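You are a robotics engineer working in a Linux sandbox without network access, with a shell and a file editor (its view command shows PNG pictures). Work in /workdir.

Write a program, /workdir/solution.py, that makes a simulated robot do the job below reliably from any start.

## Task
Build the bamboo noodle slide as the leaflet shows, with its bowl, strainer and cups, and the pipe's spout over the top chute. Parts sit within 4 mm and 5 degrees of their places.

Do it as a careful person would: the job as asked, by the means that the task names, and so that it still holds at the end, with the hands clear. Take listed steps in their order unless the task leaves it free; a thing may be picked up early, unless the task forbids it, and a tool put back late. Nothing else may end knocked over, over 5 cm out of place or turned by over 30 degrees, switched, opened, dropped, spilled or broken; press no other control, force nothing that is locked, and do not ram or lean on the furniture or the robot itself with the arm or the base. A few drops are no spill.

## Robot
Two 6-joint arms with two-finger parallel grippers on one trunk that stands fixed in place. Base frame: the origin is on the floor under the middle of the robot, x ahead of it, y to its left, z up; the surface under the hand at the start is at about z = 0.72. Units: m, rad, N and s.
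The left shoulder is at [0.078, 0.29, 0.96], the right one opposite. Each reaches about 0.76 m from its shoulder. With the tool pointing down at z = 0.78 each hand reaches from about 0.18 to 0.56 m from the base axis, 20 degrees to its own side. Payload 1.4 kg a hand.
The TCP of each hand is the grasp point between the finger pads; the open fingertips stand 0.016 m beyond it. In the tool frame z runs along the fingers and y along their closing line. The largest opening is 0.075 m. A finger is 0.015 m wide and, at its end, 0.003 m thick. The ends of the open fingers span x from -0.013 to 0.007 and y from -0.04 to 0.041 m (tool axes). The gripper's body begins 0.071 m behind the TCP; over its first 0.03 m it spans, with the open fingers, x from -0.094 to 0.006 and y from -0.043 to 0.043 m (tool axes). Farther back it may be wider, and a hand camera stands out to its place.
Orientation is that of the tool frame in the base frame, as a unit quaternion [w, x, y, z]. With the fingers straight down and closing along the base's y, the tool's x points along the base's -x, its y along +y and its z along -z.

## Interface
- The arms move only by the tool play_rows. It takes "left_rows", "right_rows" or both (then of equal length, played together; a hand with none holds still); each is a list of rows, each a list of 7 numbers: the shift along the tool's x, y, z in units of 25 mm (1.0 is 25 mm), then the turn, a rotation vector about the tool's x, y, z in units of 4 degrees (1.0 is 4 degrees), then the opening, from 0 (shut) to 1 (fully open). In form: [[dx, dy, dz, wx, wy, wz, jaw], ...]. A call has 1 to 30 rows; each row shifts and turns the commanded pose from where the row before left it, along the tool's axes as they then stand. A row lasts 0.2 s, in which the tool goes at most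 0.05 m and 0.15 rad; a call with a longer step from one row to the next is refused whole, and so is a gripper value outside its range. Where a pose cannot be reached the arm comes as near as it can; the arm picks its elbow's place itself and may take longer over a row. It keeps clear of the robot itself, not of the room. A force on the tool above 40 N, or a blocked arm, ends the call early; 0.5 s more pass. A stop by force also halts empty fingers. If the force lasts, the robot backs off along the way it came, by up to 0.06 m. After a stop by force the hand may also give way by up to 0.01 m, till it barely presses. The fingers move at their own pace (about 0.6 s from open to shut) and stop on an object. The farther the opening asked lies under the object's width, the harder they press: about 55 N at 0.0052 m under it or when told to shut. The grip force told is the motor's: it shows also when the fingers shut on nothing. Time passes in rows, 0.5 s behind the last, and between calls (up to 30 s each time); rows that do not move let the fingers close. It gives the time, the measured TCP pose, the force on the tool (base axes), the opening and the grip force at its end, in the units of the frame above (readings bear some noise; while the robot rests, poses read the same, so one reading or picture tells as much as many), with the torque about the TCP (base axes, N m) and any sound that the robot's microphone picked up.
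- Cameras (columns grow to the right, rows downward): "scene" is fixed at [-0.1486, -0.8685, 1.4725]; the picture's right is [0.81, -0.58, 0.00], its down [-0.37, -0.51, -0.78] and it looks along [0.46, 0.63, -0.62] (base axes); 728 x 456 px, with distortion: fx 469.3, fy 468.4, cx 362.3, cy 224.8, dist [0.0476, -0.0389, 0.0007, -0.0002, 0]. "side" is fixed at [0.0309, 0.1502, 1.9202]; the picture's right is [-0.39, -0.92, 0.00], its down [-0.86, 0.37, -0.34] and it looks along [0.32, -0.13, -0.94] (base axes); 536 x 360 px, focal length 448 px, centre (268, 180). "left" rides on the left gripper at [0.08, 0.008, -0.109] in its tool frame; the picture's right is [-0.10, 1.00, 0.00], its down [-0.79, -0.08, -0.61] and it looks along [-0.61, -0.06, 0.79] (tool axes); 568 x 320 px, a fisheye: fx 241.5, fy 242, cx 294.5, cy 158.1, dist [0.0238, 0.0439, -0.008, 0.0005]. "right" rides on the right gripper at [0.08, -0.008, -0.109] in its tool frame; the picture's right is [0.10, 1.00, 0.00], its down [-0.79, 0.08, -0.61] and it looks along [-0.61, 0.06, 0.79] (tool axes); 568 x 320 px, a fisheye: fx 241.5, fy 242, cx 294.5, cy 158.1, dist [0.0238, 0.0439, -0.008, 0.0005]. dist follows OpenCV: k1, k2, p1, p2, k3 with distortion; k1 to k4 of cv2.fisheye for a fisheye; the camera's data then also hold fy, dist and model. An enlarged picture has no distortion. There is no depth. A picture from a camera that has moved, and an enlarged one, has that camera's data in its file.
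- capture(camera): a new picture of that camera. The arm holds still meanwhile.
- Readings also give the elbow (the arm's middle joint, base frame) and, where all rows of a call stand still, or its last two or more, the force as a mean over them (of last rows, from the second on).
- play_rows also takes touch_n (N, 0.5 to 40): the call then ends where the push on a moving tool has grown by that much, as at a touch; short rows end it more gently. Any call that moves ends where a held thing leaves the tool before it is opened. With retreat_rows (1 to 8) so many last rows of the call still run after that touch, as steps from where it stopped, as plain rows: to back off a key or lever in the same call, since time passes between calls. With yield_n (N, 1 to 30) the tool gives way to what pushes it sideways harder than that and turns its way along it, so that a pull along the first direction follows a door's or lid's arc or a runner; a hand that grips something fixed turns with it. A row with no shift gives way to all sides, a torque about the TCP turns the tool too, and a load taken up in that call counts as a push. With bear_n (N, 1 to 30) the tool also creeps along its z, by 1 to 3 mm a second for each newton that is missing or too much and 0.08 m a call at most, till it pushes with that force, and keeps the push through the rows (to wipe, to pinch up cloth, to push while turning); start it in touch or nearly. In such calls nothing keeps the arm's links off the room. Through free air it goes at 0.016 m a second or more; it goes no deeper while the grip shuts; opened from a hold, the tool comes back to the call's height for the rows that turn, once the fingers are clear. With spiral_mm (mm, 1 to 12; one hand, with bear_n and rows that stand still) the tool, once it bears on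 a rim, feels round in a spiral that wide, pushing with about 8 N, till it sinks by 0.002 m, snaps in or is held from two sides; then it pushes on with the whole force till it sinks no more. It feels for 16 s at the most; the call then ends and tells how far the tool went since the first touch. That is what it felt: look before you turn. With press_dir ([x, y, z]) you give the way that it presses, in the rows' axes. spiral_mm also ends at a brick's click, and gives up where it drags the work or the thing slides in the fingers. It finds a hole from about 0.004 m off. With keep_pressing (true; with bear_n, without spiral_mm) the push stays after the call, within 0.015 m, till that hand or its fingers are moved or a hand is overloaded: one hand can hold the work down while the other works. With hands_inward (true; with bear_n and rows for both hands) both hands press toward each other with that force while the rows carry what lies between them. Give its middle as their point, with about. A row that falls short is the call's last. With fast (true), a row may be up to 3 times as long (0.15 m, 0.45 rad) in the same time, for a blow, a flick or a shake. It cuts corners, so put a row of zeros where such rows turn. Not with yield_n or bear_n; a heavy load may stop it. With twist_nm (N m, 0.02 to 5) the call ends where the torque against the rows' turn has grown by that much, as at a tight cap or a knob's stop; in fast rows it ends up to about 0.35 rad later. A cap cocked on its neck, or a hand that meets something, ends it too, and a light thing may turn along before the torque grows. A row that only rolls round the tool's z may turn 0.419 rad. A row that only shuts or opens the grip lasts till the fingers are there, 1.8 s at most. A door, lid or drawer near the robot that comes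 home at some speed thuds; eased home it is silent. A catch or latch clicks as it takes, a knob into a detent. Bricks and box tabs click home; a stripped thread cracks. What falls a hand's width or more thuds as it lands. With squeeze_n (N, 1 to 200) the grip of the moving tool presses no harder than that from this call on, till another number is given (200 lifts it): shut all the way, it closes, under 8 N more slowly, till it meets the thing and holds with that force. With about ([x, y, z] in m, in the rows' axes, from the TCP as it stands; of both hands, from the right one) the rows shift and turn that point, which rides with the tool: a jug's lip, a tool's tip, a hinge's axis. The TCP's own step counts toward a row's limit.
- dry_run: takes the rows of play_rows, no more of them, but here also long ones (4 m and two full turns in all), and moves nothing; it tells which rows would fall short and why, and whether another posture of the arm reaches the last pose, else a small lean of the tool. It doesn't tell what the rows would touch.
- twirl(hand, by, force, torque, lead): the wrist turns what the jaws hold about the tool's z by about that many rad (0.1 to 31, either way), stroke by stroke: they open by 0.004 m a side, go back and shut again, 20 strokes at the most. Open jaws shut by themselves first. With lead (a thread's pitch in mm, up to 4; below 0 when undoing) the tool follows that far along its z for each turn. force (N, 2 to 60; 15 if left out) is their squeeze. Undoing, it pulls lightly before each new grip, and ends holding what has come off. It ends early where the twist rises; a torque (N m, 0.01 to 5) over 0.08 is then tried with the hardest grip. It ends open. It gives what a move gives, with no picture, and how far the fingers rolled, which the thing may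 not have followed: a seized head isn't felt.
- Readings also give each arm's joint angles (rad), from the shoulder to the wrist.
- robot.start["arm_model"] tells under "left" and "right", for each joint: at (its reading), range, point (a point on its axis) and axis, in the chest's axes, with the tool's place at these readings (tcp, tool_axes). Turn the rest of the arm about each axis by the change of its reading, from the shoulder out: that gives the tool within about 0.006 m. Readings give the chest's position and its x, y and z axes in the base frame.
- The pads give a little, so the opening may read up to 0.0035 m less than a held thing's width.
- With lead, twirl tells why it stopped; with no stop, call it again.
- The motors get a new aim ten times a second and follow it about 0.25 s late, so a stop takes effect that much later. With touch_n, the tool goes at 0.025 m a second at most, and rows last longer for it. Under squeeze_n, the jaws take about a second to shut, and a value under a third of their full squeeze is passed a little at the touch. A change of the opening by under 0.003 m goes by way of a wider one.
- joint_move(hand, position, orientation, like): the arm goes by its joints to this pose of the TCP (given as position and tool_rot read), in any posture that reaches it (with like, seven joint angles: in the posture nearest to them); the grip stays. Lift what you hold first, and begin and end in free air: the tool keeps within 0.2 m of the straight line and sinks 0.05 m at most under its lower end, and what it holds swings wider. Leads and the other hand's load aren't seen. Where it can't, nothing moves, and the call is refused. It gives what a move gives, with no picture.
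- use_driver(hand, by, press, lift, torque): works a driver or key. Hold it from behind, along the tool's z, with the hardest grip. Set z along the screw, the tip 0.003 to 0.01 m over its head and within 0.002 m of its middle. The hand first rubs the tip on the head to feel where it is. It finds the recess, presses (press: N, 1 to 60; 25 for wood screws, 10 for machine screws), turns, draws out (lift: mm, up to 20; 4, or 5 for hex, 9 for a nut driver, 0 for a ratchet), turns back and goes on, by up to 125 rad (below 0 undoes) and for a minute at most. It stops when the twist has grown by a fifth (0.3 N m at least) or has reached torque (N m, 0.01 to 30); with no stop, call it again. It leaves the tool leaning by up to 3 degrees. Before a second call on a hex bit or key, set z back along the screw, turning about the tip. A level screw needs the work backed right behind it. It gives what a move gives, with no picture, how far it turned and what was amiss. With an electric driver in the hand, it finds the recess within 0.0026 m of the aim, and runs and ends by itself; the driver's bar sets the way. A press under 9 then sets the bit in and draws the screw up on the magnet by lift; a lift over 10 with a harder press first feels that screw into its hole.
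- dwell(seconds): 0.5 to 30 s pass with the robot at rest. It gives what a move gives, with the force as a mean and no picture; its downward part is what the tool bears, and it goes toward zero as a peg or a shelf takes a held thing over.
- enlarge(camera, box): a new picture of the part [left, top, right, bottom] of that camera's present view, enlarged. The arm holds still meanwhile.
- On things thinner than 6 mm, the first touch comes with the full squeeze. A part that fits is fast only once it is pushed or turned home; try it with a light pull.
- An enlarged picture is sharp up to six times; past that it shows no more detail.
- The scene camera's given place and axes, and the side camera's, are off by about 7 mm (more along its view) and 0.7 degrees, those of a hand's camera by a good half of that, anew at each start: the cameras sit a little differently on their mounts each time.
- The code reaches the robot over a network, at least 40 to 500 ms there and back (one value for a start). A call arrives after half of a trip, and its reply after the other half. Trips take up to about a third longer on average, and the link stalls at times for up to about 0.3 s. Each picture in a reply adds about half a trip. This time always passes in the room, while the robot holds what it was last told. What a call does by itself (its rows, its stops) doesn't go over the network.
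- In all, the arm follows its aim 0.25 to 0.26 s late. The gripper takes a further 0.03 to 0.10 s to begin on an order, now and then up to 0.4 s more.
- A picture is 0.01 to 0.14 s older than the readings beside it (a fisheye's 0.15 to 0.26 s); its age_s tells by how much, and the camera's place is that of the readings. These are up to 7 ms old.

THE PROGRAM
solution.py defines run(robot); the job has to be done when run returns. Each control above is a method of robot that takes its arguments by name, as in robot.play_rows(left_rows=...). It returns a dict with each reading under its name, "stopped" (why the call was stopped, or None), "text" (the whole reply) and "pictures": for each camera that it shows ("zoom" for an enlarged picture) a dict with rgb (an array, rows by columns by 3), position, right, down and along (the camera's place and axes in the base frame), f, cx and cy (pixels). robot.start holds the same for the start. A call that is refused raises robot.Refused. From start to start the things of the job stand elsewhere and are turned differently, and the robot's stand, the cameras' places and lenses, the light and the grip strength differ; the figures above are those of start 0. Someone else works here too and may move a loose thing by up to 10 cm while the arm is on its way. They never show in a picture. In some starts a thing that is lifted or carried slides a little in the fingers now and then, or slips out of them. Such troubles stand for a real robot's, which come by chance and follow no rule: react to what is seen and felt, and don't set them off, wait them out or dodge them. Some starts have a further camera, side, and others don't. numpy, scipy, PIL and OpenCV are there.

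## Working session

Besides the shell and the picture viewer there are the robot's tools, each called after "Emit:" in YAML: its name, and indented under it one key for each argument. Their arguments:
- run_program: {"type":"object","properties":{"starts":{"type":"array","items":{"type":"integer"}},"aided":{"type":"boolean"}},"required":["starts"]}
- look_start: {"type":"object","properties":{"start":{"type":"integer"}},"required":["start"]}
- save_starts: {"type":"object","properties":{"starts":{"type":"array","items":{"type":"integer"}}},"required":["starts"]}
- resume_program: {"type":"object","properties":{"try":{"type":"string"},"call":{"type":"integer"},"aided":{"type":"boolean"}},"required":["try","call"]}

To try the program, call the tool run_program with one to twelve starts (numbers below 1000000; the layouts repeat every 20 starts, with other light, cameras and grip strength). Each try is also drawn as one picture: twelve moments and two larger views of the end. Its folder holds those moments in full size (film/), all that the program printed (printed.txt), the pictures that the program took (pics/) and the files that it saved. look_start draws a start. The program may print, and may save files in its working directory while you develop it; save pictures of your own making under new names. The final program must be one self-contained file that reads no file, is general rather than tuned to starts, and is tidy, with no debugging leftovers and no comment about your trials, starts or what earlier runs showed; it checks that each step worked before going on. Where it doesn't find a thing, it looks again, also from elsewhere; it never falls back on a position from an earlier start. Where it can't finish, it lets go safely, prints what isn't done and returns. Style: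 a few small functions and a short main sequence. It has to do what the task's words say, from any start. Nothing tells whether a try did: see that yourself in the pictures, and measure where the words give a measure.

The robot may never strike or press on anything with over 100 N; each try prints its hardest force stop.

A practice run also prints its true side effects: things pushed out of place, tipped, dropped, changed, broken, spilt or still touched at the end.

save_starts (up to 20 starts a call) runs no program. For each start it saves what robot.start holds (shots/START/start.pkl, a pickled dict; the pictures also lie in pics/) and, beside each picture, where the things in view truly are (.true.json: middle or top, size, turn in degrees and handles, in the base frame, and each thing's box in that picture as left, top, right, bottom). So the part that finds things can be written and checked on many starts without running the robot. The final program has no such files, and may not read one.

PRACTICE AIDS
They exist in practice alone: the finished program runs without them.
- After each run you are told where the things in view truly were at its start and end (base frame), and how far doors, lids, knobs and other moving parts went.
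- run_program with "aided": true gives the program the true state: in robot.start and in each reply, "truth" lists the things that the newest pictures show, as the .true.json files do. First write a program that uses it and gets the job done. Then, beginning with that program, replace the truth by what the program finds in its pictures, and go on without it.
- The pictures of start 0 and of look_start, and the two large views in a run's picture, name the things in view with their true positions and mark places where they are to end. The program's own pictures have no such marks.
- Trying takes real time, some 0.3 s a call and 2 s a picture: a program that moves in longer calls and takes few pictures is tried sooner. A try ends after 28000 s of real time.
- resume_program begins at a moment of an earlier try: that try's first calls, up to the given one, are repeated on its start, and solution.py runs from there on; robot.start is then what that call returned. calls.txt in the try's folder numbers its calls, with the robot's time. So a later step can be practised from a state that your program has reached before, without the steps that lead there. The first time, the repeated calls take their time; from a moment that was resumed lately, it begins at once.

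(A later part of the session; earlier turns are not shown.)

```bash
cd /workdir/src; cat p1_geom.py p2_mesh.py p3_shapes.py
```

```text
"""Builds the bamboo noodle slide in the order that its leaflet shows.

Every part has a model. Pictures are matched against the models' edges, which gives the places
of the parts, the true place of each camera, and how a part sits in the hand.
"""
import collections
import contextlib
import functools
import itertools

import cv2
import numpy as np
from scipy.linalg import block_diag
from scipy.ndimage import binary_dilation, binary_opening
from scipy.spatial import Delaunay, cKDTree
from scipy.spatial.transform import Rotation

# ---------------------------------------------------------------- frames

X, Y, Z = np.eye(3)
inv, norm = np.linalg.inv, np.linalg.norm


def shift(x=0.0, y=0.0, z=0.0):
    T = np.zeros(np.broadcast(x, y, z).shape + (4, 4)) + np.eye(4)
    T[..., 0, 3], T[..., 1, 3], T[..., 2, 3] = x, y, z
    return T


def turn(axis, angle):
    """Frames turned about the x (0), y (1) or z (2) axis."""
    angle = np.asarray(angle, float)
    T = np.zeros(angle.shape + (4, 4))
    i, j = (axis + 1) % 3, (axis + 2) % 3
    T[..., 3, 3] = T[..., axis, axis] = 1
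    T[..., i, i] = T[..., j, j] = np.cos(angle)
    T[..., j, i] = np.sin(angle)
    T[..., i, j] = -np.sin(angle)
    return T


def frame(six):
    """Frames, each of a shift and a rotation vector."""
    six = np.array(six, float)
    T = np.zeros(six.shape[:-1] + (4, 4))
    T[..., :3, :3] = Rotation.from_rotvec(six[..., 3:]).as_matrix()
    T[..., :3, 3], T[..., 3, 3] = six[..., :3], 1
    return T


def unframe(T):
    return np.concatenate([T[..., :3, 3], Rotation.from_matrix(T[..., :3, :3]).as_rotvec()], -1)


def apply(T, points):
    return np.asarray(points) @ np.swapaxes(T[..., :3, :3], -1, -2) + (T[:3, 3] if T.ndim == 2 else T[..., None, :3, 3])


def unit(v):
    return v / np.maximum(norm(v, axis=-1, keepdims=True), 1e-12)


def yaw_of(T):
    return np.arctan2(T[1, 0] - T[0, 1], T[0, 0] + T[1, 1])


def wrap(angle):
    return (angle + np.pi) % (2 * np.pi) - np.pi


# ---------------------------------------------------------------- the arms' kinematics

SIDE = {"left": 1.0, "right": -1.0}
JOINT_LOW = np.array([-2.583, -1.536, 0.035, -1.536, 0.035, -2.059])
JOINT_HIGH = np.array([3.019, 2.059, 3.054, 1.536, 3.107, 2.059])


def links(hand, q):
    """Frames of the six links; the last is the tool's."""
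    q, s = np.asarray(q, float), -SIDE[hand]
    a = shift(0.06, -0.3 * s, 0.96) @ turn(2, s * q[..., 0])
    b = a @ shift(0.02) @ turn(1, q[..., 1])
    c = b @ shift(z=0.264) @ turn(1, q[..., 2])
    d = c @ shift(-0.06, 0, 0.245) @ turn(1, q[..., 3])
    e = d @ shift(z=0.074) @ turn(0, s * (q[..., 4] - np.pi / 2))
    return a, b, c, d, e, e @ turn(2, s * q[..., 5]) @ shift(0.044, 0, 0.1663)


def forward(hand, q):
    return links(hand, q)[-1]


def inverse(hand, T):
    """Joint angles for tool frames; NaN where the arm is too short."""
    s, R = -SIDE[hand], T[..., :3, :3]
    wrist = T[..., :3, 3] - 0.044 * R[..., 0] - 0.1663 * R[..., 2] - [0.06, -0.3 * s, 0.96]
    swing = np.arctan2(wrist[..., 1], wrist[..., 0])
    M = turn(2, -swing)[..., :3, :3] @ R
    pitch = np.arctan2(M[..., 0, 2], M[..., 2, 2]) % (2 * np.pi)
    r = np.hypot(wrist[..., 0], wrist[..., 1]) - 0.02 - 0.074 * np.sin(pitch)
    z = wrist[..., 2] - 0.074 * np.cos(pitch)
    upper, fore = 0.264, np.hypot(0.06, 0.245)
    with np.errstate(invalid="ignore"):
        bend = np.arccos((r * r + z * z - upper ** 2 - fore ** 2) / (2 * upper * fore))
    shoulder = np.arctan2(r, z) - np.arctan2(fore * np.sin(bend), upper + fore * np.cos(bend))
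    elbow = bend + np.arctan2(0.06, 0.245)
    return np.stack([s * swing, shoulder, elbow, pitch - shoulder - elbow,
                     np.pi / 2 - s * np.arcsin(np.clip(M[..., 1, 2], -1, 1)),
                     s * np.arctan2(M[..., 1, 0], M[..., 1, 1])], -1)


# ---------------------------------------------------------------- meshes

class Mesh:
    """Quads with a colour each. Flat ones lie under everything else and are drawn first."""

    def __init__(self, grids):
        """grids: (points[rows, columns, 3], a colour for each strip between rows, flat)."""
        quads = [np.stack([g[:-1, :-1], g[:-1, 1:], g[1:, 1:], g[1:, :-1]], 2).reshape(-1, 4, 3) for g, _, _ in grids]
        self.grids, self.quads = grids, np.concatenate(quads)
        self.colour = np.concatenate([np.repeat(np.array(c, float), g.shape[1] - 1, 0) for g, c, _ in grids])
        self.flat = np.concatenate([np.full(len(q), flat) for q, (_, _, flat) in zip(quads, grids)])
        self.normal = unit(np.cross(self.quads[:, 2] - self.quads[:, 0], self.quads[:, 3] - self.quads[:, 1]))
        self.centre = self.quads.mean(1)
        self._find_edges()

    def _find_edges(self):
        ends = np.stack([self.quads, np.roll(self.quads, -1, 1)], 2).reshape(-1, 2, 3)
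        faces = {}
        for k in np.flatnonzero(norm(ends[:, 0] - ends[:, 1], axis=1) > 1e-6):
            faces.setdefault(tuple(np.round(ends[k].sum(0) * 2e5 + 0.123).astype(int)), []).append(k)
        pairs = np.array([(v[0], v[-1]) for v in faces.values()])
        self.edge_index, self.edges, self.sides = pairs[:, 0], ends[pairs[:, 0]], pairs // 4
        a, b = self.sides.T
        self.marked = ((a == b) | ((self.normal[a] * self.normal[b]).sum(1) < 0.8)
                       | (self.colour[a] != self.colour[b]).any(1))

    @functools.cache
    def cloud(self, spacing):
        """Points on the surface, about that far apart."""
        u, v = np.mgrid[0:1:6j, 0:1:6j].reshape(2, -1)
        points = (np.c_[(1 - u) * (1 - v), u * (1 - v), u * v, (1 - u) * v] @ self.quads).reshape(-1, 3)
        return points[np.unique(np.round(points / spacing), axis=0, return_index=True)[1]]


def lathe(profile, at=np.eye(4), sides=24, flat=False):
    """A turned shape. profile: (radius mm, height mm, colour up to the next point), solid on its left."""
    rows, colours = [], []
    for (r0, z0, colour), (r1, z1, _) in zip(profile, profile[1:]):
        pieces = int(np.hypot(r1 - r0, z1 - z0) / 14) + 1
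        rows += list(np.linspace((r0, z0), (r1, z1), pieces, endpoint=False))
        colours += [colour] * pieces
    r, z = np.array(rows + [profile[-1][:2]]).T[:, :, None] / 1000
    angle = np.linspace(0, 2 * np.pi, sides + 1)
    return [(apply(at, np.stack([r * np.cos(angle), r * np.sin(angle), z + 0 * angle], -1)), colours, flat)]


def sheet(corners, colour, step, flat):
    """A quad, its corners counter-clockwise as seen from outside, cut into small ones."""
    a, b, c, d = np.array(corners, float)
    columns, rows = (int(norm(e - a) / step + 1e-6) + 2 for e in (b, d))
    return [(np.linspace(np.linspace(a, b, columns), np.linspace(d, c, columns), rows), [colour] * (rows - 1), flat)]


def stack(levels, colour, step=0.0207, flat=False):
    """The solid through rectangles, each given as (z, x from, x to, y from, y to) in mm, from below."""
    rings = [np.array([(a, c, z), (b, c, z), (b, d, z), (a, d, z)]) / 1000 for z, a, b, c, d in levels]
    walls = [[low[i - 1], low[i], high[i], high[i - 1]] for low, high in zip(rings, rings[1:]) for i in range(4)]
    return sum((sheet(face, colour, step, flat) for face in walls + [rings[-1], rings[0][::-1]]), [])


# ---------------------------------------------------------------- the kit (its measures are in mm)

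TABLE = 0.72
GREY, WHITE, BLACK = (190, 190, 190), (195, 195, 195), (60, 60, 60)
WOOD, PALE, CREAM, BROWN, WICKER = (135, 98, 80), (205, 183, 150), (265, 245, 205), (115, 83, 66), (110, 92, 62)
GREEN, NODE, PITH, GLAZE = (122, 145, 82), (65, 88, 48), (190, 177, 136), (76, 90, 122)
BANDS = {"red": (162, 64, 58), "yellow": (200, 160, 57), "blue": (57, 75, 138), "pipe": (185, 182, 180)}
LENGTHS = {"red": 44, "yellow": 94, "blue": 144, "pipe": 236}
DECKS = {"base": (400, 216, 19), "holder": (104, 220, 14)}
# Of two sockets, the first is under the closed end of their chute.
SOCKETS = {"red": [(-76.3, -54), (53.7, -54)], "yellow": [(97.8, 65.1), (-13.6, -1.7)],
           "blue": [(-109.1, 75.7), (20.9, 75.7)], "pipe": [(-175.9, 75.7)]}
RINGS = {"cup": [(-165, -72.1), (-165, -2.1)], "bowl": [(142.4, -51)]}
HOLDER_SOCKETS = [(x, y) for x in (-29, 29) for y in (-87, -29, 29, 87)][:-1]
CHUTE_FEET = (-85, 45)
CHUTE_AXIS = shift(z=0.0465) @ turn(1, np.radians(5))
STRAINER_SEAT = 0.016
# Height, then back and front edge, then inner and outer face, in the tool's frame.
FINGER = np.array([(-58, -94, 5, 4, 25), (-46, -92, 4, 4, 25), (-28, -50, 4, 3, 17.8),
                   (-12, -33, 4.8, 1.5, 9.5), (4, -15.6, 5.9, 0, 4.8), (16, -4.4, 6.2, 0, 2.7)])


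def dim(colour, share):
    return tuple(share * c for c in colour)


def spot(xy, z=0.0):
    return shift(xy[0] / 1000, xy[1] / 1000, z / 1000)


def ring(xy, outer, inner, foot, top, colour):
    return lathe([(outer, foot, colour), (outer, top, colour), (inner, top, dim(colour, 0.75)), (inner, foot, None)], spot(xy))


def base_shape():
    grids = stack([(2, -200, 200, -108, 108), (17, -200, 200, -108, 108), (19, -198, 198, -106, 106)], WOOD, flat=True)
    for kind, colour in BANDS.items():
        for xy in SOCKETS[kind]:
            grids += lathe([(18, 19, colour), (18, 35, colour), (13.9, 35, colour), (12.4, 33.5, dim(colour, 0.5)),
                            (12.4, 19, dim(WOOD, 0.3)), (0, 19, None)], spot(xy))
    for kind, outer in (("cup", 27.1), ("bowl", 38.1)):
        for xy in RINGS[kind]:
            grids += ring(xy, outer, outer - 4.7, 19, 24, PALE)
    return grids


def holder_shape():
    deck = stack([(0, -52, 52, -110, 110), (14, -52, 52, -110, 110)], dim(PALE, 0.8), flat=True)
    return sum((ring(xy, 18, 13.5, 14, 28, dim(PALE, 0.9)) for xy in HOLDER_SOCKETS), deck)


def cane_shape(kind):
    top = LENGTHS[kind]
    profile = [(0, 0, GREEN), (10.4, 0, GREEN), (12, 3.5, GREEN), (12, 22, BANDS[kind]), (12, 36, GREEN)]
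    for z in range(70, top - 10, 55):
        profile += [(12, z - 2, NODE), (12, z + 2, GREEN)]
    if kind != "pipe":
        return lathe(profile + [(12, top, GREEN), (6, top, CREAM), (6, top + 9, CREAM), (4, top + 11.5, CREAM), (0, top + 11.5, None)])
    return lathe(profile + [(12, top, GREEN), (0, top, None)]) + spout_shape()


def spout_shape():
    return lathe([(6.6, 9, CREAM), (6.6, 57.7, CREAM), (0, 57.7, None)], shift(z=0.2235) @ turn(1, np.radians(99)), 16)


def cup_shape():
    wall = dim(WHITE, 1.08)
    return lathe([(0, 0, wall), (21.2, 0, wall), (24.7, 36, BANDS["blue"]), (25.2, 42, wall), (26, 50, dim(WHITE, 1.17)),
                  (22.9, 50, dim(WHITE, 0.62)), (18.1, 5, dim(WHITE, 0.32)), (0, 5, None)], sides=32)


def bowl_shape():
    return lathe([(0, 0, GLAZE), (32.5, 0, GLAZE), (32.5, 7, GLAZE), (41, 9, GLAZE), (49, 42, GLAZE),
                  (46, 42, (155, 166, 176)), (28.5, 4.5, (140, 148, 156)), (0, 4.5, None)], sides=32)


def strainer_shape():
    return lathe([(0, 0, WICKER), (28.6, 0, WICKER), (36.4, 12, WICKER), (43.2, 26, PALE), (50, 26, PALE), (50, 34, dim(CREAM, 0.92)),
                  (39.6, 34, dim(PALE, 0.8)), (39.6, 26.5, WICKER), (32.4, 14, WICKER), (26.6, 3, WICKER), (0, 3, None)], sides=32)


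def chute_shape():
    """A sloping half pipe on two feet, closed at its upper end."""
    angle, rim = np.linspace(0, np.pi, 13), dim(CREAM, 0.92)

    def arc(radius, x, depth=1):
        return apply(CHUTE_AXIS, np.c_[x + 0 * angle, -radius * np.cos(angle), -depth * radius * np.sin(angle)] / 1000)

    xs = np.r_[np.linspace(-125, -10.8, 9), np.linspace(-9.2, 125, 10)]
    outer, inner = np.array([arc(23, x) for x in xs]), np.array([arc(19, max(x, -120.4)) for x in xs])
    skin = [*outer, *inner[::-1], arc(19, -120.4, 0), arc(23, -125, 0), outer[0]]
    grids = [(np.array(skin), [GREEN] * 8 + [NODE] + [GREEN] * 9 + [rim] + [PITH] * 18 + [dim(PITH, 0.9), rim, rim], False),
             (np.array([outer[:, 0], inner[:, 0]]), [rim], False), (np.array([inner[:, -1], outer[:, -1]]), [rim], False)]
    for x in CHUTE_FEET:
        grids += lathe([(7, 8, dim(BROWN, 0.4)), (7, 0, BROWN), (15.6, 0, BROWN), (15.6, 26.5 - 0.0875 * x, None)], spot((x, 0)))
    return grids


def leaflet_shape():
    """The sheet as it leans on its stand, with a patch for its title and for each figure."""
    patches = [(-197, 4, 270, 289, dim(GREY, 0.9))]
    for row, column in np.ndindex(3, 4):
        dark = (row, column) in ((0, 2), (0, 3), (2, 0))
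        patches.append((100 * column - 193, 100 * column - 107, 88 * row + 16, 88 * row + 58, (130, 112, 95) if dark else (195, 183, 170)))
    grids = stack([(-2, -210, 210, 0, 297), (0, -210, 210, 0, 297)], dim(WHITE, 1.35), 0.025, flat=True)
    for *edges, colour in patches:
        grids += stack([(0, *edges), (0.5, *edges)], colour, 0.05)
    return [(apply(shift(z=0.004) @ turn(0, np.radians(60)), points), *rest) for points, *rest in grids]


SHAPES = {"leaflet": leaflet_shape, "base": base_shape, "holder": holder_shape, "cup": cup_shape, "bowl": bowl_shape, "strainer": strainer_shape,
          "chute": chute_shape, "spout": spout_shape, **{kind: functools.partial(cane_shape, kind) for kind in LENGTHS}}
MESHES = {kind: Mesh(shape()) for kind, shape in SHAPES.items()}
ROUND = ("cup", "bowl", "strainer", "red", "yellow", "blue")

# ---------------------------------------------------------------- the robot's shape

# Link, the two ends in that link's frame (mm), radius (mm), colour.
LIMBS = [(1, (0, 0, 20), (0, 0, 264), 42, WHITE), (2, (-60, 0, 10), (-60, 0, 245), 38, WHITE),
         (3, (0, 0, 0), (0, 0, 74), 36, BLACK), (3, (0, 0, 74), (-56, 0, 74), 38, BLACK),
         (5, (-44, 0, -170), (-44, 0, -100), 32, BLACK), (5, (-20, 0, -118), (75, 0, -118), 10, BLACK),
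         (5, (86, -8, -118), (86, 8, -118), 19, BLACK)]
# The boxes round the slab that bears the arms, and round its mast.
TRUNK = [((-0.085, -0.435, 0.80), (0.165, 0.435, 0.862)), ((-0.07, -0.03, 0.80), (-0.01, 0.03, 2.0))]


def limb_mesh(a, b, radius, colour):
    along = np.subtract(b, a)
    axes = Rotation.align_vectors(along, Z)[0].as_rotvec()
    end, reach = norm(along), 0.7 * radius
    return Mesh(lathe([(0, -reach, colour), (radius, -reach, colour), (radius, end + reach, colour), (0, end + reach, None)],
                      frame([*np.divide(a, 1000), *axes]), 10))


@functools.cache
def hand_mesh(gap_mm):
    """The two fingers at that opening."""
    grids = []
    for side in (1, -1):
        levels = [(z, back, front, *sorted(side * (gap_mm / 2 + np.array(faces)))) for z, back, front, *faces in FINGER]
        grids += stack(levels, BLACK, 1)
    return Mesh(grids)


@functools.cache
def hand_balls(gap_mm):
    """Balls that fill the fingers and their rack, as rows of x, y, z and radius in the tool's frame."""
    balls = [(x, y, -69, 14) for x in np.linspace(-83, -5, 5) for y in np.linspace(-50, 50, 6)]
    for z in (14, 9, 3, -4, -12, -21, -30, -39, -48):
        back, front, inner, outer = (np.interp(z, FINGER[:, 0], column) for column in FINGER.T[1:])
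        radius = max(2.5, (outer - inner) / 2)
        for x in np.linspace(back + radius, front - radius, int((front - back) / (radius + 3.5)) + 1):
            balls += [(x, side * (gap_mm / 2 + inner + radius), z, radius) for side in (1, -1)]
    return np.array(balls) / 1000


LIMB_MESHES = [(limb[0], limb_mesh(*limb[1:])) for limb in LIMBS]
LIMB_MESHES.append((5, Mesh(stack([(-82, -94, 6, -50, 50), (-56, -94, 8, -55, 55)], BLACK, 0.03))))
LIMB_BALLS = [(link, np.linspace((*a, radius), (*b, radius), int(norm(np.subtract(b, a)) / radius) + 2) / 1000)
              for link, a, b, radius, _ in LIMBS]
```

```bash
cd /workdir/src; cat p4_view.py p5_belief.py p7_bench.py
```

```text
# ---------------------------------------------------------------- pictures

TONES = np.array([[1, -1, 0], [0.5, 0.5, -1], [0.2, 0.2, 0.2]], np.float32)
Solid = collections.namedtuple("Solid", "mesh pose")


def tones(rgb):
    """Two hues and a brightness whose differences depend on neither exposure nor colour cast."""
    return np.log(np.asarray(rgb, np.float32) + 12) @ TONES.T


def camera_frame(picture):
    T = shift(*picture["position"])
    T[:3, :3] = Rotation.from_matrix(np.array([picture[k] for k in ("right", "down", "along")]).T).as_matrix()
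    return T


def blurred(image, sigma):
    return cv2.GaussianBlur(np.asarray(image, np.float32), (0, 0), sigma)


def sample(image, pixels):
    flat = np.asarray(pixels, np.float32).reshape(len(pixels), -1, 2)
    found = cv2.remap(image, flat, None, cv2.INTER_LINEAR, borderMode=cv2.BORDER_REPLICATE)
    return found.reshape(pixels.shape[:-1] + found.shape[2:])


class View:
    """A picture, the frame of its camera, and the limbs of the robot that may hide things in it."""

    def __init__(self, picture, pose, blockers=()):
        self.picture, self.pose, self.blockers = picture, pose, list(blockers)
        self.size = np.array(picture["rgb"].shape[1::-1])
        self.focal = np.array([picture["f"], picture.get("fy", picture["f"])])
        self.middle = np.array([picture["cx"], picture["cy"]])
        self.fisheye = picture.get("model") == "fisheye"
        self.rgb = blurred(picture["rgb"], 0.7)

    def pixels(self, P):
        """Pixels of points given in the camera's frame."""
        k = np.asarray(self.picture.get("dist", np.zeros(5)))
        if self.fisheye:
            r = np.maximum(np.hypot(P[..., :1], P[..., 1:2]), 1e-9)
            angle = np.minimum(np.arctan2(r, P[..., 2:]), 1.7)
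            p = P[..., :2] / r * angle * np.polyval([*k[3::-1], 1], angle ** 2)
        else:
            p = P[..., :2] / np.maximum(P[..., 2:], 1e-3)
            if np.any(k):
                r2 = np.minimum(p[..., :1] ** 2 + p[..., 1:] ** 2, 1.2)
                p = p * (np.polyval([k[4], k[1], k[0], 1], r2) + 2 * (p @ k[[3, 2]])[..., None]) + r2 * k[[3, 2]]
        return p * self.focal + self.middle

    def project(self, points):
        return self.pixels(apply(inv(self.pose), points))

    def shows(self, pixels, border=3):
        inside = ((pixels >= border) & (pixels < self.size - 1 - border)).all(-1)
        return inside & (norm((pixels - self.middle) / self.focal, axis=-1) < 1.1) if self.fisheye else inside


class Sketch:
    """What a view should show of some solids, face by face."""

    def __init__(self, view, solids):
        self.view, self.solids = view, [Solid(s.mesh, s.pose) for s in [*solids, *view.blockers]]
        self.frames = [inv(view.pose) @ s.pose for s in self.solids]
        meshes = [s.mesh for s in self.solids]
        quads = np.concatenate([apply(T, m.quads) for T, m in zip(self.frames, meshes)])
        self.normal = np.concatenate([m.normal @ T[:3, :3].T for T, m in zip(self.frames, meshes)])
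        light = 0.8 + 0.2 * self.normal @ view.pose[2, :3]
        self.colour = np.vstack([np.concatenate([m.colour for m in meshes]) * light[:, None], GREY])
        self.owner = np.r_[np.repeat(np.arange(len(meshes)), [len(m.quads) for m in meshes]), -1]
        centre, corners = quads.mean(1), view.pixels(quads)
        self.offset = (centre * self.normal).sum(1)
        self.front = self.offset < 0
        shown = np.flatnonzero(self.front & (quads[..., 2] > 0.015).all(1)
                               & (corners.max(1) > 0).all(1) & (corners.min(1) < view.size).all(1))
        self.flat = np.r_[np.concatenate([m.flat for m in meshes]), True]
        depth = norm(centre, axis=1) + 10 * self.flat[:-1]
        corners = np.round(np.clip(corners, -3e4, 3e4) * 8).astype(np.int32)
        self.faces = np.full(view.size[::-1], -1, np.int32)
        for face in shown[np.argsort(-depth[shown])]:
            cv2.fillConvexPoly(self.faces, corners[face], int(face), 8, 3)

    def face_at(self, pixels):
        u, v = np.moveaxis(np.clip(np.round(pixels), 0, self.view.size - 1).astype(int), -1, 0)
        return self.faces[v, u]

    def clear_to(self, seen, face):
        """Whether these faces leave those points (in the camera's frame) in sight."""
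        behind = self.offset[face] - (self.normal[face] * seen).sum(-1)
        return (face < 0) | (behind < 0.0015 + 2.2 * norm(seen, axis=-1) / self.view.focal[0])

    def edges(self, index, most=300):
        """Points on a solid's visible edges, the edges' normals in the picture, and the step in tone across."""
        view, mesh, T = self.view, self.solids[index].mesh, self.frames[index]
        a, b = self.front[self.owner[:-1] == index][mesh.sides].T
        ends = mesh.edges[(a != b) | (a & mesh.marked)]
        ends = ends[(apply(T, ends)[..., 2] > 0.015).all(1)]
        along = np.diff(view.pixels(apply(T, ends)), axis=1)[:, 0]
        lengths = np.minimum(norm(along, axis=1), 300)
        marks = np.arange(1.5, lengths.sum() - 1, 3)
        k = np.searchsorted(np.cumsum(lengths), marks)
        points = ends[k, 1] + ((np.cumsum(lengths)[k] - marks) / lengths[k])[:, None] * (ends[k, 0] - ends[k, 1])
        seen, normals = apply(T, points), unit(along[k]) @ [[0, 1], [-1, 0]]
        pixels = view.pixels(seen)
        before, on, after = faces = np.array([self.face_at(pixels + d * normals) for d in (-1.6, 0, 1.6)])
        step = tones(self.colour[after]) - tones(self.colour[before])
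        good = np.flatnonzero(view.shows(pixels) & ((self.owner[before] == index) | (self.owner[after] == index))
                              & self.clear_to(seen, faces).all(0) & (norm(step, axis=1) > 0.06))
        good = good[np.linspace(0, len(good) - 1, min(most, len(good))).astype(int)]
        return points[good], normals[good], step[good]


def likeness(found, expected):
    """How well steps in tone match the expected ones: 0 to 1."""
    size = norm(expected, axis=-1)
    along = np.maximum((found * expected).sum(-1) / size, 0)
    return along ** 3 / (((found * found).sum(-1) + 1e-6) * (along + 0.3 * size + 0.02))


def match_edges(view, pixels, normals, steps, reach):
    """The offset of the best matching edge near each point, and how well it matches."""
    stride = max(0.5, reach / 12)
    offsets = np.arange(-np.ceil(reach / stride) - 1, np.ceil(reach / stride) + 2) * stride
    line = pixels[:, None] + offsets[:, None] * normals[:, None]
    ahead, behind = (sample(view.rgb, line + s * max(1.3, stride) * normals[:, None]) for s in (1, -1))
    like = likeness(tones(ahead) - tones(behind), steps[:, None])
    sharp = np.where(like > 0.02, norm(ahead - behind, axis=-1), 0)
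    before, here, after = sharp[:, :-2], sharp[:, 1:-1], sharp[:, 2:]
    merit = like[:, 1:-1] * ((here >= before) & (here > after))
    best = np.arange(len(merit)), (merit * np.exp(-(offsets[1:-1] / reach) ** 2)).argmax(1)
    fine = 0.5 * (before - after)[best] / np.minimum((before + after - 2 * here)[best], -1e-9)
    return offsets[1:-1][best[1]] + np.clip(fine, -0.5, 0.5) * stride, merit[best]


class Outline:
    """A solid's edges in one view, to be laid on the picture's by a small change of the solid's frame T."""

    def __init__(self, view, T, spread, points, normals, steps):
        self.view, self.T, self.spread = view, T, spread
        self.points, self.normals, self.steps = points, normals, steps
        self.per_mm = view.focal[0] / norm(T[:3, 3]) / 1000

    def pixels(self, change, every=1):
        return self.view.pixels(apply(self.T @ frame(change), self.points[::every]))

    def slopes(self, change):
        pixels = self.pixels(change + np.eye(7, 6, -1) * 1e-5)
        return pixels[0], (pixels[1:] - pixels[0]) / 1e-5

    def slide(self):
        """Tries all likely shifts across the picture. Gives the best change, and how far edges may still be off."""
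        slopes = self.slopes(np.zeros(6))[1]
        moves = slopes.mean(1)
        scatter = moves.T @ self.spread @ moves + 0.5 * np.eye(2)
        gain = self.spread @ moves @ inv(scatter)
        stride = max(1.3, 0.3 * np.sqrt(np.linalg.eigvalsh(scatter)[1]))
        grid = np.mgrid[-12:13, -12:13].reshape(2, -1).T * stride
        odds = (grid @ inv(scatter) * grid).sum(1)
        changes, every = grid[odds < 13] @ gain.T, len(self.points) // 120 + 1
        image, pixels = tones(blurred(self.view.rgb, 0.5 * stride)), self.pixels(changes, every)
        across = stride * self.normals[::every]
        like = likeness(sample(image, pixels + across) - sample(image, pixels - across), self.steps[::every])
        slopes = (slopes * self.normals).sum(-1)
        left = (slopes * ((self.spread - gain @ moves.T @ self.spread) @ slopes)).sum(0).mean()
        return changes[(like.mean(1) * (1 - odds[odds < 13] / 90)).argmax()], min(2 * np.sqrt(left) + stride, 24)

    def fit(self):
        """Gives the share of edges found, the frame's change, and the picture's evidence as normal equations."""
        change, reach = self.slide()
        last = max(1.6, 0.8 * self.per_mm)
        for reach in np.geomspace(max(reach, 1.5 * last), last, 5 + int(reach > 3 * last) * 2):
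            pixels, slopes = self.slopes(change)
            slopes = (slopes * self.normals).sum(-1)
            offsets, merit = match_edges(self.view, pixels, self.normals, self.steps, reach)
            offsets, trust = offsets + change @ slopes, np.minimum(merit / 0.4, 1) ** 2
            trust = trust * min(1, 40 / (trust.sum() + 1e-9)) / (0.5 + 0.2 * self.per_mm) ** 2
            for _ in range(4):
                weighted = slopes * trust / (1 + (3 * (offsets - change @ slopes) / reach) ** 2)
                H, h = weighted @ slopes.T, weighted @ offsets
                change = np.linalg.solve(np.eye(6) + self.spread @ H, self.spread @ h)
        found = np.minimum(merit / 0.25, 1) * (np.abs(offsets - change @ slopes) < 0.6 * last)
        soften = inv(np.eye(6) + H @ self.model_error())
        return self.share(found, change), change, soften @ H, soften @ h

    def share(self, found, change):
        """A long thing that has slid along itself keeps most of its edges, so those across each of its axes must show too."""
        across = (unit(self.slopes(change)[1][:3]) * self.normals).sum(-1) ** 2 + 0.02
        return min(found.mean(), 1.5 * (across @ found / across.sum(1)).min())

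    def model_error(self):
        """What no number of edge points can beat, since the model is a little off."""
        share, ray = 0.0003 / norm(self.points.std(0)), inv(self.T)[:3, 3]
        return block_diag(0.00015 ** 2 * np.eye(3) + np.outer(ray, ray) * share ** 2, (0.6 * share) ** 2 * np.eye(3))


# ---------------------------------------------------------------- what is known, and how well

def spread_of(across, up, tilt, yaw):
    """Standard deviations of a frame, from mm and degrees."""
    return np.r_[np.array([across, across, up]) / 1000, np.radians([tilt, tilt, yaw])]


class Belief:
    """One Kalman filter over all that is unsure: the arms' errors, the cameras and the things."""

    def __init__(self):
        self.x, self.P = np.zeros(0), np.zeros((0, 0))

    def add(self, spread):
        self.x, self.P = np.r_[self.x, np.zeros(6)], block_diag(self.P, np.diag(np.square(spread)))
        return slice(len(self.x) - 6, len(self.x))

    def loosen(self, slot, spread, keep=1.0):
        self.x[slot] *= keep
        self.P[slot] *= keep
        self.P[:, slot] *= keep
        self.P[slot, slot] += np.diag(np.square(spread))

    @contextlib.contextmanager
    def supposing(self):
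        """What is learnt within is forgotten afterwards."""
        before = self.x.copy(), self.P.copy()
        yield
        self.x, self.P = before

    def between(self, a, b, point=np.zeros(3)):
        """The frame of b, moved to one of its points, as seen from a; and its slopes by the state."""
        states = self.x + np.eye(len(self.x) + 1, len(self.x), -1) * 1e-5
        T = inv(a.at(states)) @ b.at(states) @ shift(*point)
        return T[0], unframe(inv(T[0]) @ T[1:]).T / 1e-5

    def absorb(self, J, H, h):
        gain = self.P @ J.T @ inv(np.eye(6) + H @ J @ self.P @ J.T)
        self.x = self.x + gain @ h
        self.P = self.P - gain @ H @ J @ self.P
        self.P = (self.P + self.P.T) / 2


class Thing:
    """A camera or a part, whose frame is estimated: at rest in the room, or riding on a carrier (an arm's tool or the base)."""

    def __init__(self, belief, kind, pose=None, spread=None, carrier=None):
        self.belief, self.kind, self.mesh = belief, kind, MESHES.get(kind)
        self.slot, self.lost, self.anchor, self.carrier = belief.add(np.zeros(6)), pose is None, None, None
        if pose is not None:
            self.put(pose, spread, carrier)

    def put(self, pose, spread, carrier=None):
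        """The spread is about the tool's point if an arm carries the thing, and else about the thing's own origin."""
        local = inv(carrier.pose) @ pose if carrier else pose
        self.carrier, self.anchor = carrier, np.eye(4) if isinstance(carrier, Arm) else shift(*local[:3, 3])
        self.offset = inv(self.anchor) @ local
        self.belief.loosen(self.slot, spread, keep=0)

    def loosen(self, spread):
        self.belief.loosen(self.slot, spread)

    def at(self, x):
        local = self.anchor @ frame(x[..., self.slot]) @ self.offset
        return self.carrier.at(x) @ local if self.carrier else local

    @property
    def pose(self):
        return self.at(self.belief.x)


# ---------------------------------------------------------------- looking

KIT = ("base", "chute", "chute", "chute", "strainer", "yellow", "yellow", "blue", "blue", "holder", "leaflet",
       "pipe", "bowl", "red", "red", "cup", "cup")
# Shares of a thing's edges that a view shows: under the first it seems gone, over the second it is found, over the third for sure.
GONE, FOUND, SURE = 0.27, 0.35, 0.6


class Bench:
    """The robot, its cameras and the things before it."""

    def __init__(self, robot):
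        self.robot, self.belief, self.dice = robot, Belief(), np.random.default_rng(0)
        self.arms = {hand: Arm(robot, self.belief, hand) for hand in SIDE}
        self.things = [Thing(self.belief, kind) for kind in KIT]
        self.base, self.cameras, self.table, self.safe = self.things[0], {}, None, None
        self.mishaps = collections.Counter()
        self.fixed = [name for name in robot.start["pictures"] if name not in SIDE]
        for name, picture in robot.start["pictures"].items():
            arm = self.arms.get(name)
            pose = arm.pose @ inv(arm.told) @ camera_frame(picture) if arm else camera_frame(picture)
            self.cameras[name] = Thing(self.belief, name, pose, spread_of(3, 3, 0.4, 0.4) if arm else spread_of(9, 9, 0.6, 0.6), arm)

    def known(self, kind=None):
        return [thing for thing in self.things if not thing.lost and kind in (None, thing.kind)]

    def landmarks(self):
        """The base and the posts in it."""
        return [self.base, *(thing for thing in self.known() if thing.kind in LENGTHS and thing.carrier is self.base)]

    def view(self, name, picture=None):
        """A camera's picture with the robot as it stands now; without a picture, just its field of view."""
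        limbs = [solid for arm in self.arms.values() for solid in (Solid(arm.mesh, arm.pose), *arm.limbs())]
        return View(picture or self.robot.start["pictures"][name], self.cameras[name].pose, limbs)

    def picture(self, name, points=None):
        """A new view, enlarged round some points if these are given."""
        picture = None
        if points is not None:
            field = self.view(name)
            pixels = np.clip(field.project(points), 0, field.size)
            middle, half = (pixels.max(0) + pixels.min(0)) / 2, np.maximum(np.ptp(pixels, axis=0) / 2, field.size / 14)
            box = np.clip([middle - half, middle + half], 0, field.size)
            with contextlib.suppress(self.robot.Refused):
                picture = self.robot.enlarge(camera=name, box=box.ravel().tolist())["pictures"]["zoom"]
        picture = picture or self.robot.capture(camera=name)["pictures"][name]
        if name in self.arms:
            self.arms[name].seen_from(camera_frame(picture))
        return self.view(name, picture)

    def close_ups(self, thing, but=None):
        """New views enlarged on a thing, from the two cameras that show it best."""
        corners = itertools.product((-0.04, 0.04), (-0.04, 0.04), (-0.04, 0.01))
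        points = np.concatenate([apply(thing.pose @ shift(*corner), thing.mesh.cloud(0.02)) for corner in corners])
        shown = {name: len(self.sketch(self.view(name), [thing]).edges(0)[0]) for name in self.cameras if name != but}
        names = sorted((name for name in shown if shown[name] > 12), key=lambda name: (name in SIDE, -shown[name]))
        return {name: self.picture(name, points) for name in names[:2]}

    def sketch(self, view, things):
        return Sketch(view, [*things, *(thing for thing in self.known() if thing not in things)])

    def fit(self, name, sketch, index, thing):
        """The share of a thing's edges that a view shows (NaN if out of sight), and what the filter can learn from them."""
        points, normals, steps = sketch.edges(index)
        if len(points) < 25:
            return np.nan, None
        T, J = self.belief.between(self.cameras[name], thing, points.mean(0))
        share, _, H, h = Outline(sketch.view, T, J @ self.belief.P @ J.T, points - points.mean(0), normals, steps).fit()
        return share, (J, H, h)

    def learn(self, name, view, things):
        """Fits things (or a hand) in a view and learns from those found. Gives the share of edges found for each in sight."""
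        sketch, shares = self.sketch(view, things), {}
        for index, thing in enumerate(things):
            share, lesson = self.fit(name, sketch, index, thing)
            if lesson:
                shares[thing] = share
            if share > FOUND:
                self.belief.absorb(*lesson)
        view.pose = self.cameras[name].pose
        return shares

    def study(self, views, things):
        """Learns from several views. Gives each thing's best share."""
        shares = [self.learn(name, view, things) for name, view in views.items()]
        return {thing: max((found.get(thing, 0) for found in shares), default=0) for thing in things}
```

```bash
cd /workdir/src; cat p6_arm.py p8_route.py
```

```text
# ---------------------------------------------------------------- the arms

ROW_UNITS = np.repeat([0.025, np.radians(4)], 3)
FULL_GAP = 0.075
# The arm's weights, as link, place on it and kg; and those of the parts.
MASSES = [(1, (0, 0, 0.13), 0.9), (2, (-0.05, 0, 0.12), 0.9), (3, (0, 0, 0.05), 0.45), (4, (0, 0, 0), 0.35), (5, (-0.03, 0, -0.1), 0.9)]
PAYLOADS = collections.defaultdict(lambda: 0.06, bowl=0.12, strainer=0.02)
# A joint gives way by this much for each N m that its motor does not know of.
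SOFTNESS = np.array([12.5, 12.5, 12.5, 75, 75, 75]) / 1000
# It moves once its command leads it by the first row, and by the second for each N m that it bears.
FRICTION = np.array([[6.7, 4.9, 1.7, 11.5, 11, 11.1], [0, 2.05, 2.6, 5.6, 15.7, 9.7]]) / 1000
# Its link then trails the reading by about this much, give or take some play.
BACKLASH = np.array([3, 1.5, 0.7, 1, 1.3, 2]) / 1000
PLAY = np.array([1.5, 1.5, 2, 4, 3.5, 6]) / 1000
# A joint sticks unless it moves this far.
RUN_UP = np.array([13, 14, 14, 14, 26, 15]) / 1000


class Setback(Exception):
    """A step did not work out; it may be tried again."""


def row_lengths(hand, path):
    """How much of the longest allowed row each step of a path of joint angles takes."""
    frames = forward(hand, path)
    steps = unframe(inv(frames[:-1]) @ frames[1:])
    return np.maximum(norm(steps[:, :3], axis=1) / 0.05, norm(steps[:, 3:], axis=1) / 0.15)


def along(path, lengths, marks):
    ends = np.r_[0, np.cumsum(lengths + 1e-9)]
    return np.stack([np.interp(marks, ends, joint) for joint in np.transpose(path)], -1)


def weight_torques(hand, q, masses):
    frames = links(hand, q + np.eye(7, 6, -1) * 1e-4)
    energy = sum(9.81 * mass * frames[link][:, 2] @ (*place, 1) for link, place, mass in masses)
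    return (energy[0] - energy[1:]) / 1e-4


class Arm:
    """Moves an arm by where its links truly are, which the filter learns from the pictures."""

    def __init__(self, robot, belief, hand):
        self.robot, self.belief, self.hand = robot, belief, hand
        # The part in the hand, the way of holding it, where it came from, and its first frame in the tool's.
        self.held = self.hold = self.origin = self.taken = None
        self.offsets, self.play = belief.add([0.015, 0.025, 0.025, 0.045, 0.035, 0.035]), belief.add(PLAY)
        self.backlash, self.stand = belief.add(0.2 * BACKLASH + 0.001), belief.add(spread_of(10, 6, 0.6, 0.6))
        self.shoulder, self.opening = shift(0.06, 0.3 * SIDE[hand], 0.96), FULL_GAP
        self.sense, self.flank, self.reading = *np.zeros((2, 6)), np.delete(robot.start[hand + "_joint angles"], 2)
        self.read(robot.start)
        self.command = inverse(hand, self.told)
        self.mount = inv(self.told) @ camera_frame(robot.start["pictures"][hand])

    def read(self, reply):
        self.gap, self.force = reply[self.hand + "_finger_gap"], np.array(reply[self.hand + "_contact_force"])
        self.told = shift(*reply[self.hand + "_position"])
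        self.told[:3, :3] = Rotation.from_quat(np.roll(reply[self.hand + "_tool_rot"], -1)).as_matrix()
        self.moved_to(np.delete(reply[self.hand + "_joint angles"], 2))

    def moved_to(self, reading):
        self.flank, self.reading = np.clip(self.flank + (reading - self.reading) / 0.003, -1, 1), reading

    def seen_from(self, camera):
        """Reads the joints off the place told for the hand's camera, which is finer than their own readings."""
        reading = inverse(self.hand, camera @ inv(self.mount))
        if np.isfinite(reading).all():
            self.moved_to(reading)

    def error(self, x, flank):
        """What a link's true angle has beyond its reading."""
        return x[..., self.offsets] + x[..., self.play] - (BACKLASH + x[..., self.backlash]) * flank

    def joints(self, x=None):
        return self.reading + self.error(self.belief.x if x is None else x, self.flank)

    def base(self, x=None):
        return self.shoulder @ frame((self.belief.x if x is None else x)[..., self.stand]) @ inv(self.shoulder)

    def at(self, x):
        return self.base(x) @ forward(self.hand, self.joints(x))

    @property
    def pose(self):
        return self.at(self.belief.x)

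    @property
    def mesh(self):
        return hand_mesh(round(self.gap * 2000) / 2)

    def limbs(self):
        frames = self.base() @ np.array(links(self.hand, self.joints()))
        return [Solid(mesh, frames[link]) for link, mesh in LIMB_MESHES]

    def solve(self, poses):
        return inverse(self.hand, inv(self.base()) @ poses)

    def slack(self, q):
        """How far true joint angles keep from the joints' ends, and from a stretched elbow."""
        q = q - self.belief.x[self.offsets]
        room = (np.minimum(q - JOINT_LOW, JOINT_HIGH - q) - [0, 0, 0.35, 0, 0.3, 0]) * [1, 1, 0.5, 1, 1, 1]
        return np.nan_to_num(room.min(-1), nan=-1)

    def send(self, commands):
        """Plays commanded joint angles, one set a row, in more rows where a step is too long."""
        path = [self.command]
        for command in np.clip(commands, JOINT_LOW + 0.005, JOINT_HIGH - 0.005):
            pieces = int(row_lengths(self.hand, [path[-1], command])[0] / 0.93) + 1
            path += list(np.linspace(path[-1], command, pieces + 1)[1:])
        frames = forward(self.hand, path)
        rows = np.c_[unframe(inv(frames[:-1]) @ frames[1:]) / ROW_UNITS, np.full(len(path) - 1, self.opening / FULL_GAP)]
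        keep = np.exp(-np.ptp(path, axis=0).max() / 0.3) * 0.95
        self.belief.loosen(self.play, PLAY * np.sqrt(1 - keep ** 2), keep)
        for first in range(0, len(rows), 30):
            reply = self.robot.play_rows(**{self.hand + "_rows": rows[first:first + 30].tolist()})
            self.command = path[min(first + 30, len(rows))]
            self.read(reply)
            trouble = reply["stopped"] or next((key for key in reply if "out of reach" in key), None)
            if trouble:
                self.sense = np.zeros(6)
                self.reset(self.reading)
                raise Setback(f"the {self.hand} arm was stopped: {trouble}")

    def reset(self, command):
        """Tells the arm a command outright: rows only add to it, so it drifts, and after a stop it is unknown."""
        self.command, T = command, forward(self.hand, command)
        quaternion = np.roll(Rotation.from_matrix(T[:3, :3]).as_quat(), 1)
        with contextlib.suppress(self.robot.Refused):
            self.read(self.robot.joint_move(hand=self.hand, position=T[:3, 3].tolist(), orientation=quaternion.tolist(),
                                            like=np.insert(command, 2, 0).tolist()))

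    def lead(self, q, sense, press):
        """How far the commands have to be ahead of joints that move in these senses and press the held part down (N)."""
        own, load = weight_torques(self.hand, q, MASSES), 0
        if self.held:
            held = inv(self.pose) @ self.held.pose
            load = weight_torques(self.hand, q, [(5, apply(held, self.held.mesh.centre).mean(0), PAYLOADS[self.held.kind]),
                                                 (5, held[:3, 3], -press / 9.81)])
        return sense * (FRICTION[0] + FRICTION[1] * np.abs(own)) - SOFTNESS * (0.032 * own + load)

    def follow(self, path, idle=None, press=0.0):
        """Takes the links through these true angles, one set a row. Joints that stay, or end idle, rest on their friction."""
        steps, commands, run = np.diff([self.joints(), *path], axis=0), [], np.zeros(6)
        moving = np.abs(steps).sum(0) > 0.004
        for q, step in zip(path, steps):
            self.sense = np.clip(self.sense + step / 0.0015, -1, 1) * moving
            run = run * (run * self.sense > 0) + step
            reading = np.where(moving, q - self.error(self.belief.x, self.sense), self.reading)
            commands.append(reading + self.lead(q, self.sense, press))
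        if idle is not None:
            self.sense[idle] = 0
            commands.append(reading + self.lead(q, self.sense, press))
        self.send(commands)
        self.flank = np.where(np.abs(run) > 0.012, np.sign(run), self.flank)

    def travel(self, corners, pace=0.8):
        """Goes through some sets of joint angles, starting and ending gently."""
        corners = [self.joints(), *corners]
        path = np.concatenate([np.linspace(a, b, 16) for a, b in zip(corners, corners[1:])])
        lengths = np.maximum(row_lengths(self.hand, path), np.abs(np.diff(path, axis=0)).max(1) / 0.15)
        speeds = np.arange(1, 200)
        speeds = next(v for v in (np.minimum(np.minimum(speeds[:n], speeds[:n][::-1] - 0.6) / 4, 1) * pace for n in speeds)
                      if v.sum() >= lengths.sum())
        self.follow(along(path, lengths, np.r_[np.cumsum(speeds) / speeds.sum(), 1] * lengths.sum()))

    def reach(self, poses):
        path = self.solve(poses)
        if self.slack(path).min() < min(-0.03, self.slack(self.joints()) - 0.02):
            raise Setback(f"the {self.hand} arm does not reach there")
        return path

    def straight(self, goal, step):
        """Joint angles along the straight way to a pose, in rows no longer than step that end gently."""
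        way = unframe(inv(self.pose) @ goal)
        rows = int(max(norm(way[:3]), 0.15 * norm(way[3:])) / step) + 1
        return self.reach(self.pose @ frame(np.r_[np.arange(1, rows), rows - 0.4, rows - 0.1, rows][:, None] / rows * way))

    def glide(self, goal, step=0.006):
        self.follow(self.straight(goal, step))

    def run_up(self, goal, side):
        """Comes to rest at a pose nearby in free air, from that side, with the joints that go on from there about to move."""
        end, start = self.reach(np.array([goal, shift(*0.01 * side) @ goal]))
        way = np.where(start < end - 0.0014, -1, 1) * np.maximum(np.abs(start - end), RUN_UP)
        first = self.straight(self.base() @ forward(self.hand, end + way), 0.012)
        self.follow([*first, *(end + np.outer([0.8, 0.6, 0.42, 0.26, 0.13, 0.04, 0], way))], np.abs(start - end) < 0.0014)

    def grip(self, opening):
        self.opening = float(np.clip(opening, 0, FULL_GAP))
        self.send([self.command])
# ---------------------------------------------------------------- keeping clear

PARKED = np.array([-0.25, -0.2, 1.4, 1.4, 1.35, -0.7])
ABOVE_ALL = TABLE + 0.26


def balls_of(arm, q, opening, load=None):
    """Centres and radii of balls that fill an arm at these true joint angles, with its load (points in the tool's frame)."""
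    frames, base = links(arm.hand, q), arm.base()
    groups = [*LIMB_BALLS, (5, hand_balls(round(opening * 1000)))]
    if load is not None:
        groups.append((5, np.c_[load, np.full(len(load), 0.002)]))
    centres = [apply(base @ frames[link], balls[:, :3]) for link, balls in groups]
    return np.concatenate(centres, -2), np.concatenate([balls[:, 3] for _, balls in groups])


def cloud_of(solids, spacing=0.004):
    return np.concatenate([np.full((1, 3), 9.0), *(apply(solid.pose, solid.mesh.cloud(spacing)) for solid in solids)])


def tree_of(points):
    return cKDTree(points, leafsize=48, balanced_tree=False, compact_nodes=False)


class Room:
    """All that an arm has to keep clear of, when the other arm is parked."""

    def __init__(self, bench, without=(), floor=TABLE):
        self.bench, self.floor = bench, floor
        self.things = tree_of(cloud_of(thing for thing in bench.known() if thing not in without and not isinstance(thing.carrier, Arm)))
        self.others = {hand: tree_of(balls_of(other, PARKED, FULL_GAP)[0])
                       for hand, other in zip(bench.arms, reversed(bench.arms.values()))}
        self.walls = (0.8, 0.5) if bench.base.lost else bench.base.pose[:2, 3] + (0.36, 0.64)

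    def free(self, points):
        """The distance to the nearest thing, to the robot's trunk and to the walls behind and beside the table, up to 8 cm."""
        trunk = np.min([norm(points - np.clip(points, *box), axis=-1) for box in TRUNK], 0) - 0.006
        near = np.minimum(self.things.query(points, distance_upper_bound=0.08)[0], 0.08)
        return np.minimum(np.minimum(near, trunk), (self.walls - points[..., :2]).min(-1))

    def gaps(self, arm, centres, radii):
        """The room round each ball of an arm: to anything, and to the floor that it is to stay over."""
        other = self.others[arm.hand].query(centres, distance_upper_bound=0.15)[0] - 0.06
        floor = np.where(norm(centres - arm.shoulder[:3, 3], axis=-1) > 0.25, self.floor, TABLE)
        return np.minimum(np.minimum(self.free(centres), other), centres[..., 2] - TABLE) - radii, centres[..., 2] - floor - radii

    def clearance(self, arm, q, opening, load=None):
        return np.stack(self.gaps(arm, *balls_of(arm, q, opening, load)), -1).min(-2)

    def comfort(self, arm, q, opening):
        """The least share that any part of the arm has of the room it should have: the more, the farther from the fingertips."""
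        if len(q) > 1000:
            return np.concatenate([self.comfort(arm, half, opening) for half in np.array_split(q, 2)])
        centres, radii = balls_of(arm, q, opening)
        tool = (arm.base() @ forward(arm.hand, q))[:, None, :3, 3]
        return (self.gaps(arm, centres, radii)[0] / np.minimum(0.004 + 0.12 * norm(centres - tool, axis=-1), 0.03)).min(-1)


def retreats(arm, q):
    """Joint angles clear of a place: none, or with the shoulder raised, the tool lifted, or the tool lifted and drawn back."""
    tool, ways = forward(arm.hand, q), [q]
    for height in 0.06, 0.15, 0.27:
        lifted = shift(z=height) @ tool
        ways += [q - 2 * height * np.eye(6)[1], *inverse(arm.hand, np.array([lifted, lifted @ shift(z=-0.07)]))]
    return [way for way in ways if np.isfinite(way).all()]


class Route:
    """A search for a way to some joint angles that leaves an arm and its load a share of the room they should have."""

    def __init__(self, room, arm, goal, share):
        self.room, self.arm, self.share, self.ends = room, arm, share, np.array([arm.joints(), goal])
        self.load = apply(inv(arm.pose) @ arm.held.pose, arm.held.mesh.cloud(0.012)) if arm.held else None
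        self.at_ends, self.slack = self.clearance(self.ends), min(0.04, *arm.slack(self.ends)) - 0.001

    def clearance(self, q):
        return self.room.clearance(self.arm, q, max(self.arm.gap, self.arm.opening), self.load)

    def advance(self, a, b):
        """Gives b if the way there from a is free, and else a point short of where it is not. Less room does near the ends."""
        path = np.linspace(a, b, int(row_lengths(self.arm.hand, np.linspace(a, b, 8)).sum() / 0.3) + 2)
        apart = np.abs(path[:, None] - self.ends).max(-1, keepdims=True)
        need = np.minimum((self.at_ends - 0.004 + 0.04 * apart).min(1), 0.03)
        free = (self.clearance(path) > need - (1 - self.share) * np.abs(need)).all(1) & (self.arm.slack(path) > self.slack)
        return b if free[1:].all() else path[int(0.8 * free[1:].argmin())]

    def branches(self, dice):
        """Pairs of free ways, one from each end: first over the top, then from two trees that grow by chance."""
        trees = [[[end, self.advance(end, q)] for q in retreats(self.arm, end)] for end in self.ends]
        yield from sorted(itertools.product(*trees), key=lambda pair: sum(norm(b - a) for a, b in pair))
        for _ in range(300):
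            for tree, other in trees, trees[::-1]:
                target = tree[dice.integers(len(tree))][-1] + dice.normal(0, dice.uniform(0.1, 0.5), 6)
                for growing in tree, other:
                    way = min(growing, key=lambda way: norm(way[-1] - target))
                    target = self.advance(way[-1], target)
                    growing += [[*way, target]] if norm(target - way[-1]) > 0.02 else []
                yield trees[0][-1], trees[1][-1]

    def corners(self, dice):
        """The corners of a free way, without those that can be cut; None if none is found."""
        for first, second in self.branches(dice):
            if self.advance(first[-1], second[-1]) is second[-1]:
                way, kept = [*first, *second[::-1]], [0]
                while kept[-1] < len(way) - 1:
                    at = kept[-1]
                    kept.append(next((k for k in range(len(way) - 1, at + 1, -1) if self.advance(way[at], way[k]) is way[k]), at + 1))
                return [way[k] for k in kept[1:]]


def travel(bench, arm, goal, floor=TABLE):
    """Takes an arm to some true joint angles by a way that keeps it and its load clear of everything."""
    room = Room(bench, floor=floor)
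    for share in (1, 0.75, 0.5) if np.isfinite(goal).all() else ():
        corners = Route(room, arm, goal, share).corners(bench.dice)
        if corners:
            return arm.travel(corners, share * (0.6 if arm.held else 0.8))
    raise Setback(f"the {arm.hand} arm has no free way")


def park(bench, arm, floor=TABLE):
    if np.abs(arm.joints() - PARKED).max() > 0.15:
        travel(bench, arm, PARKED, floor)
```

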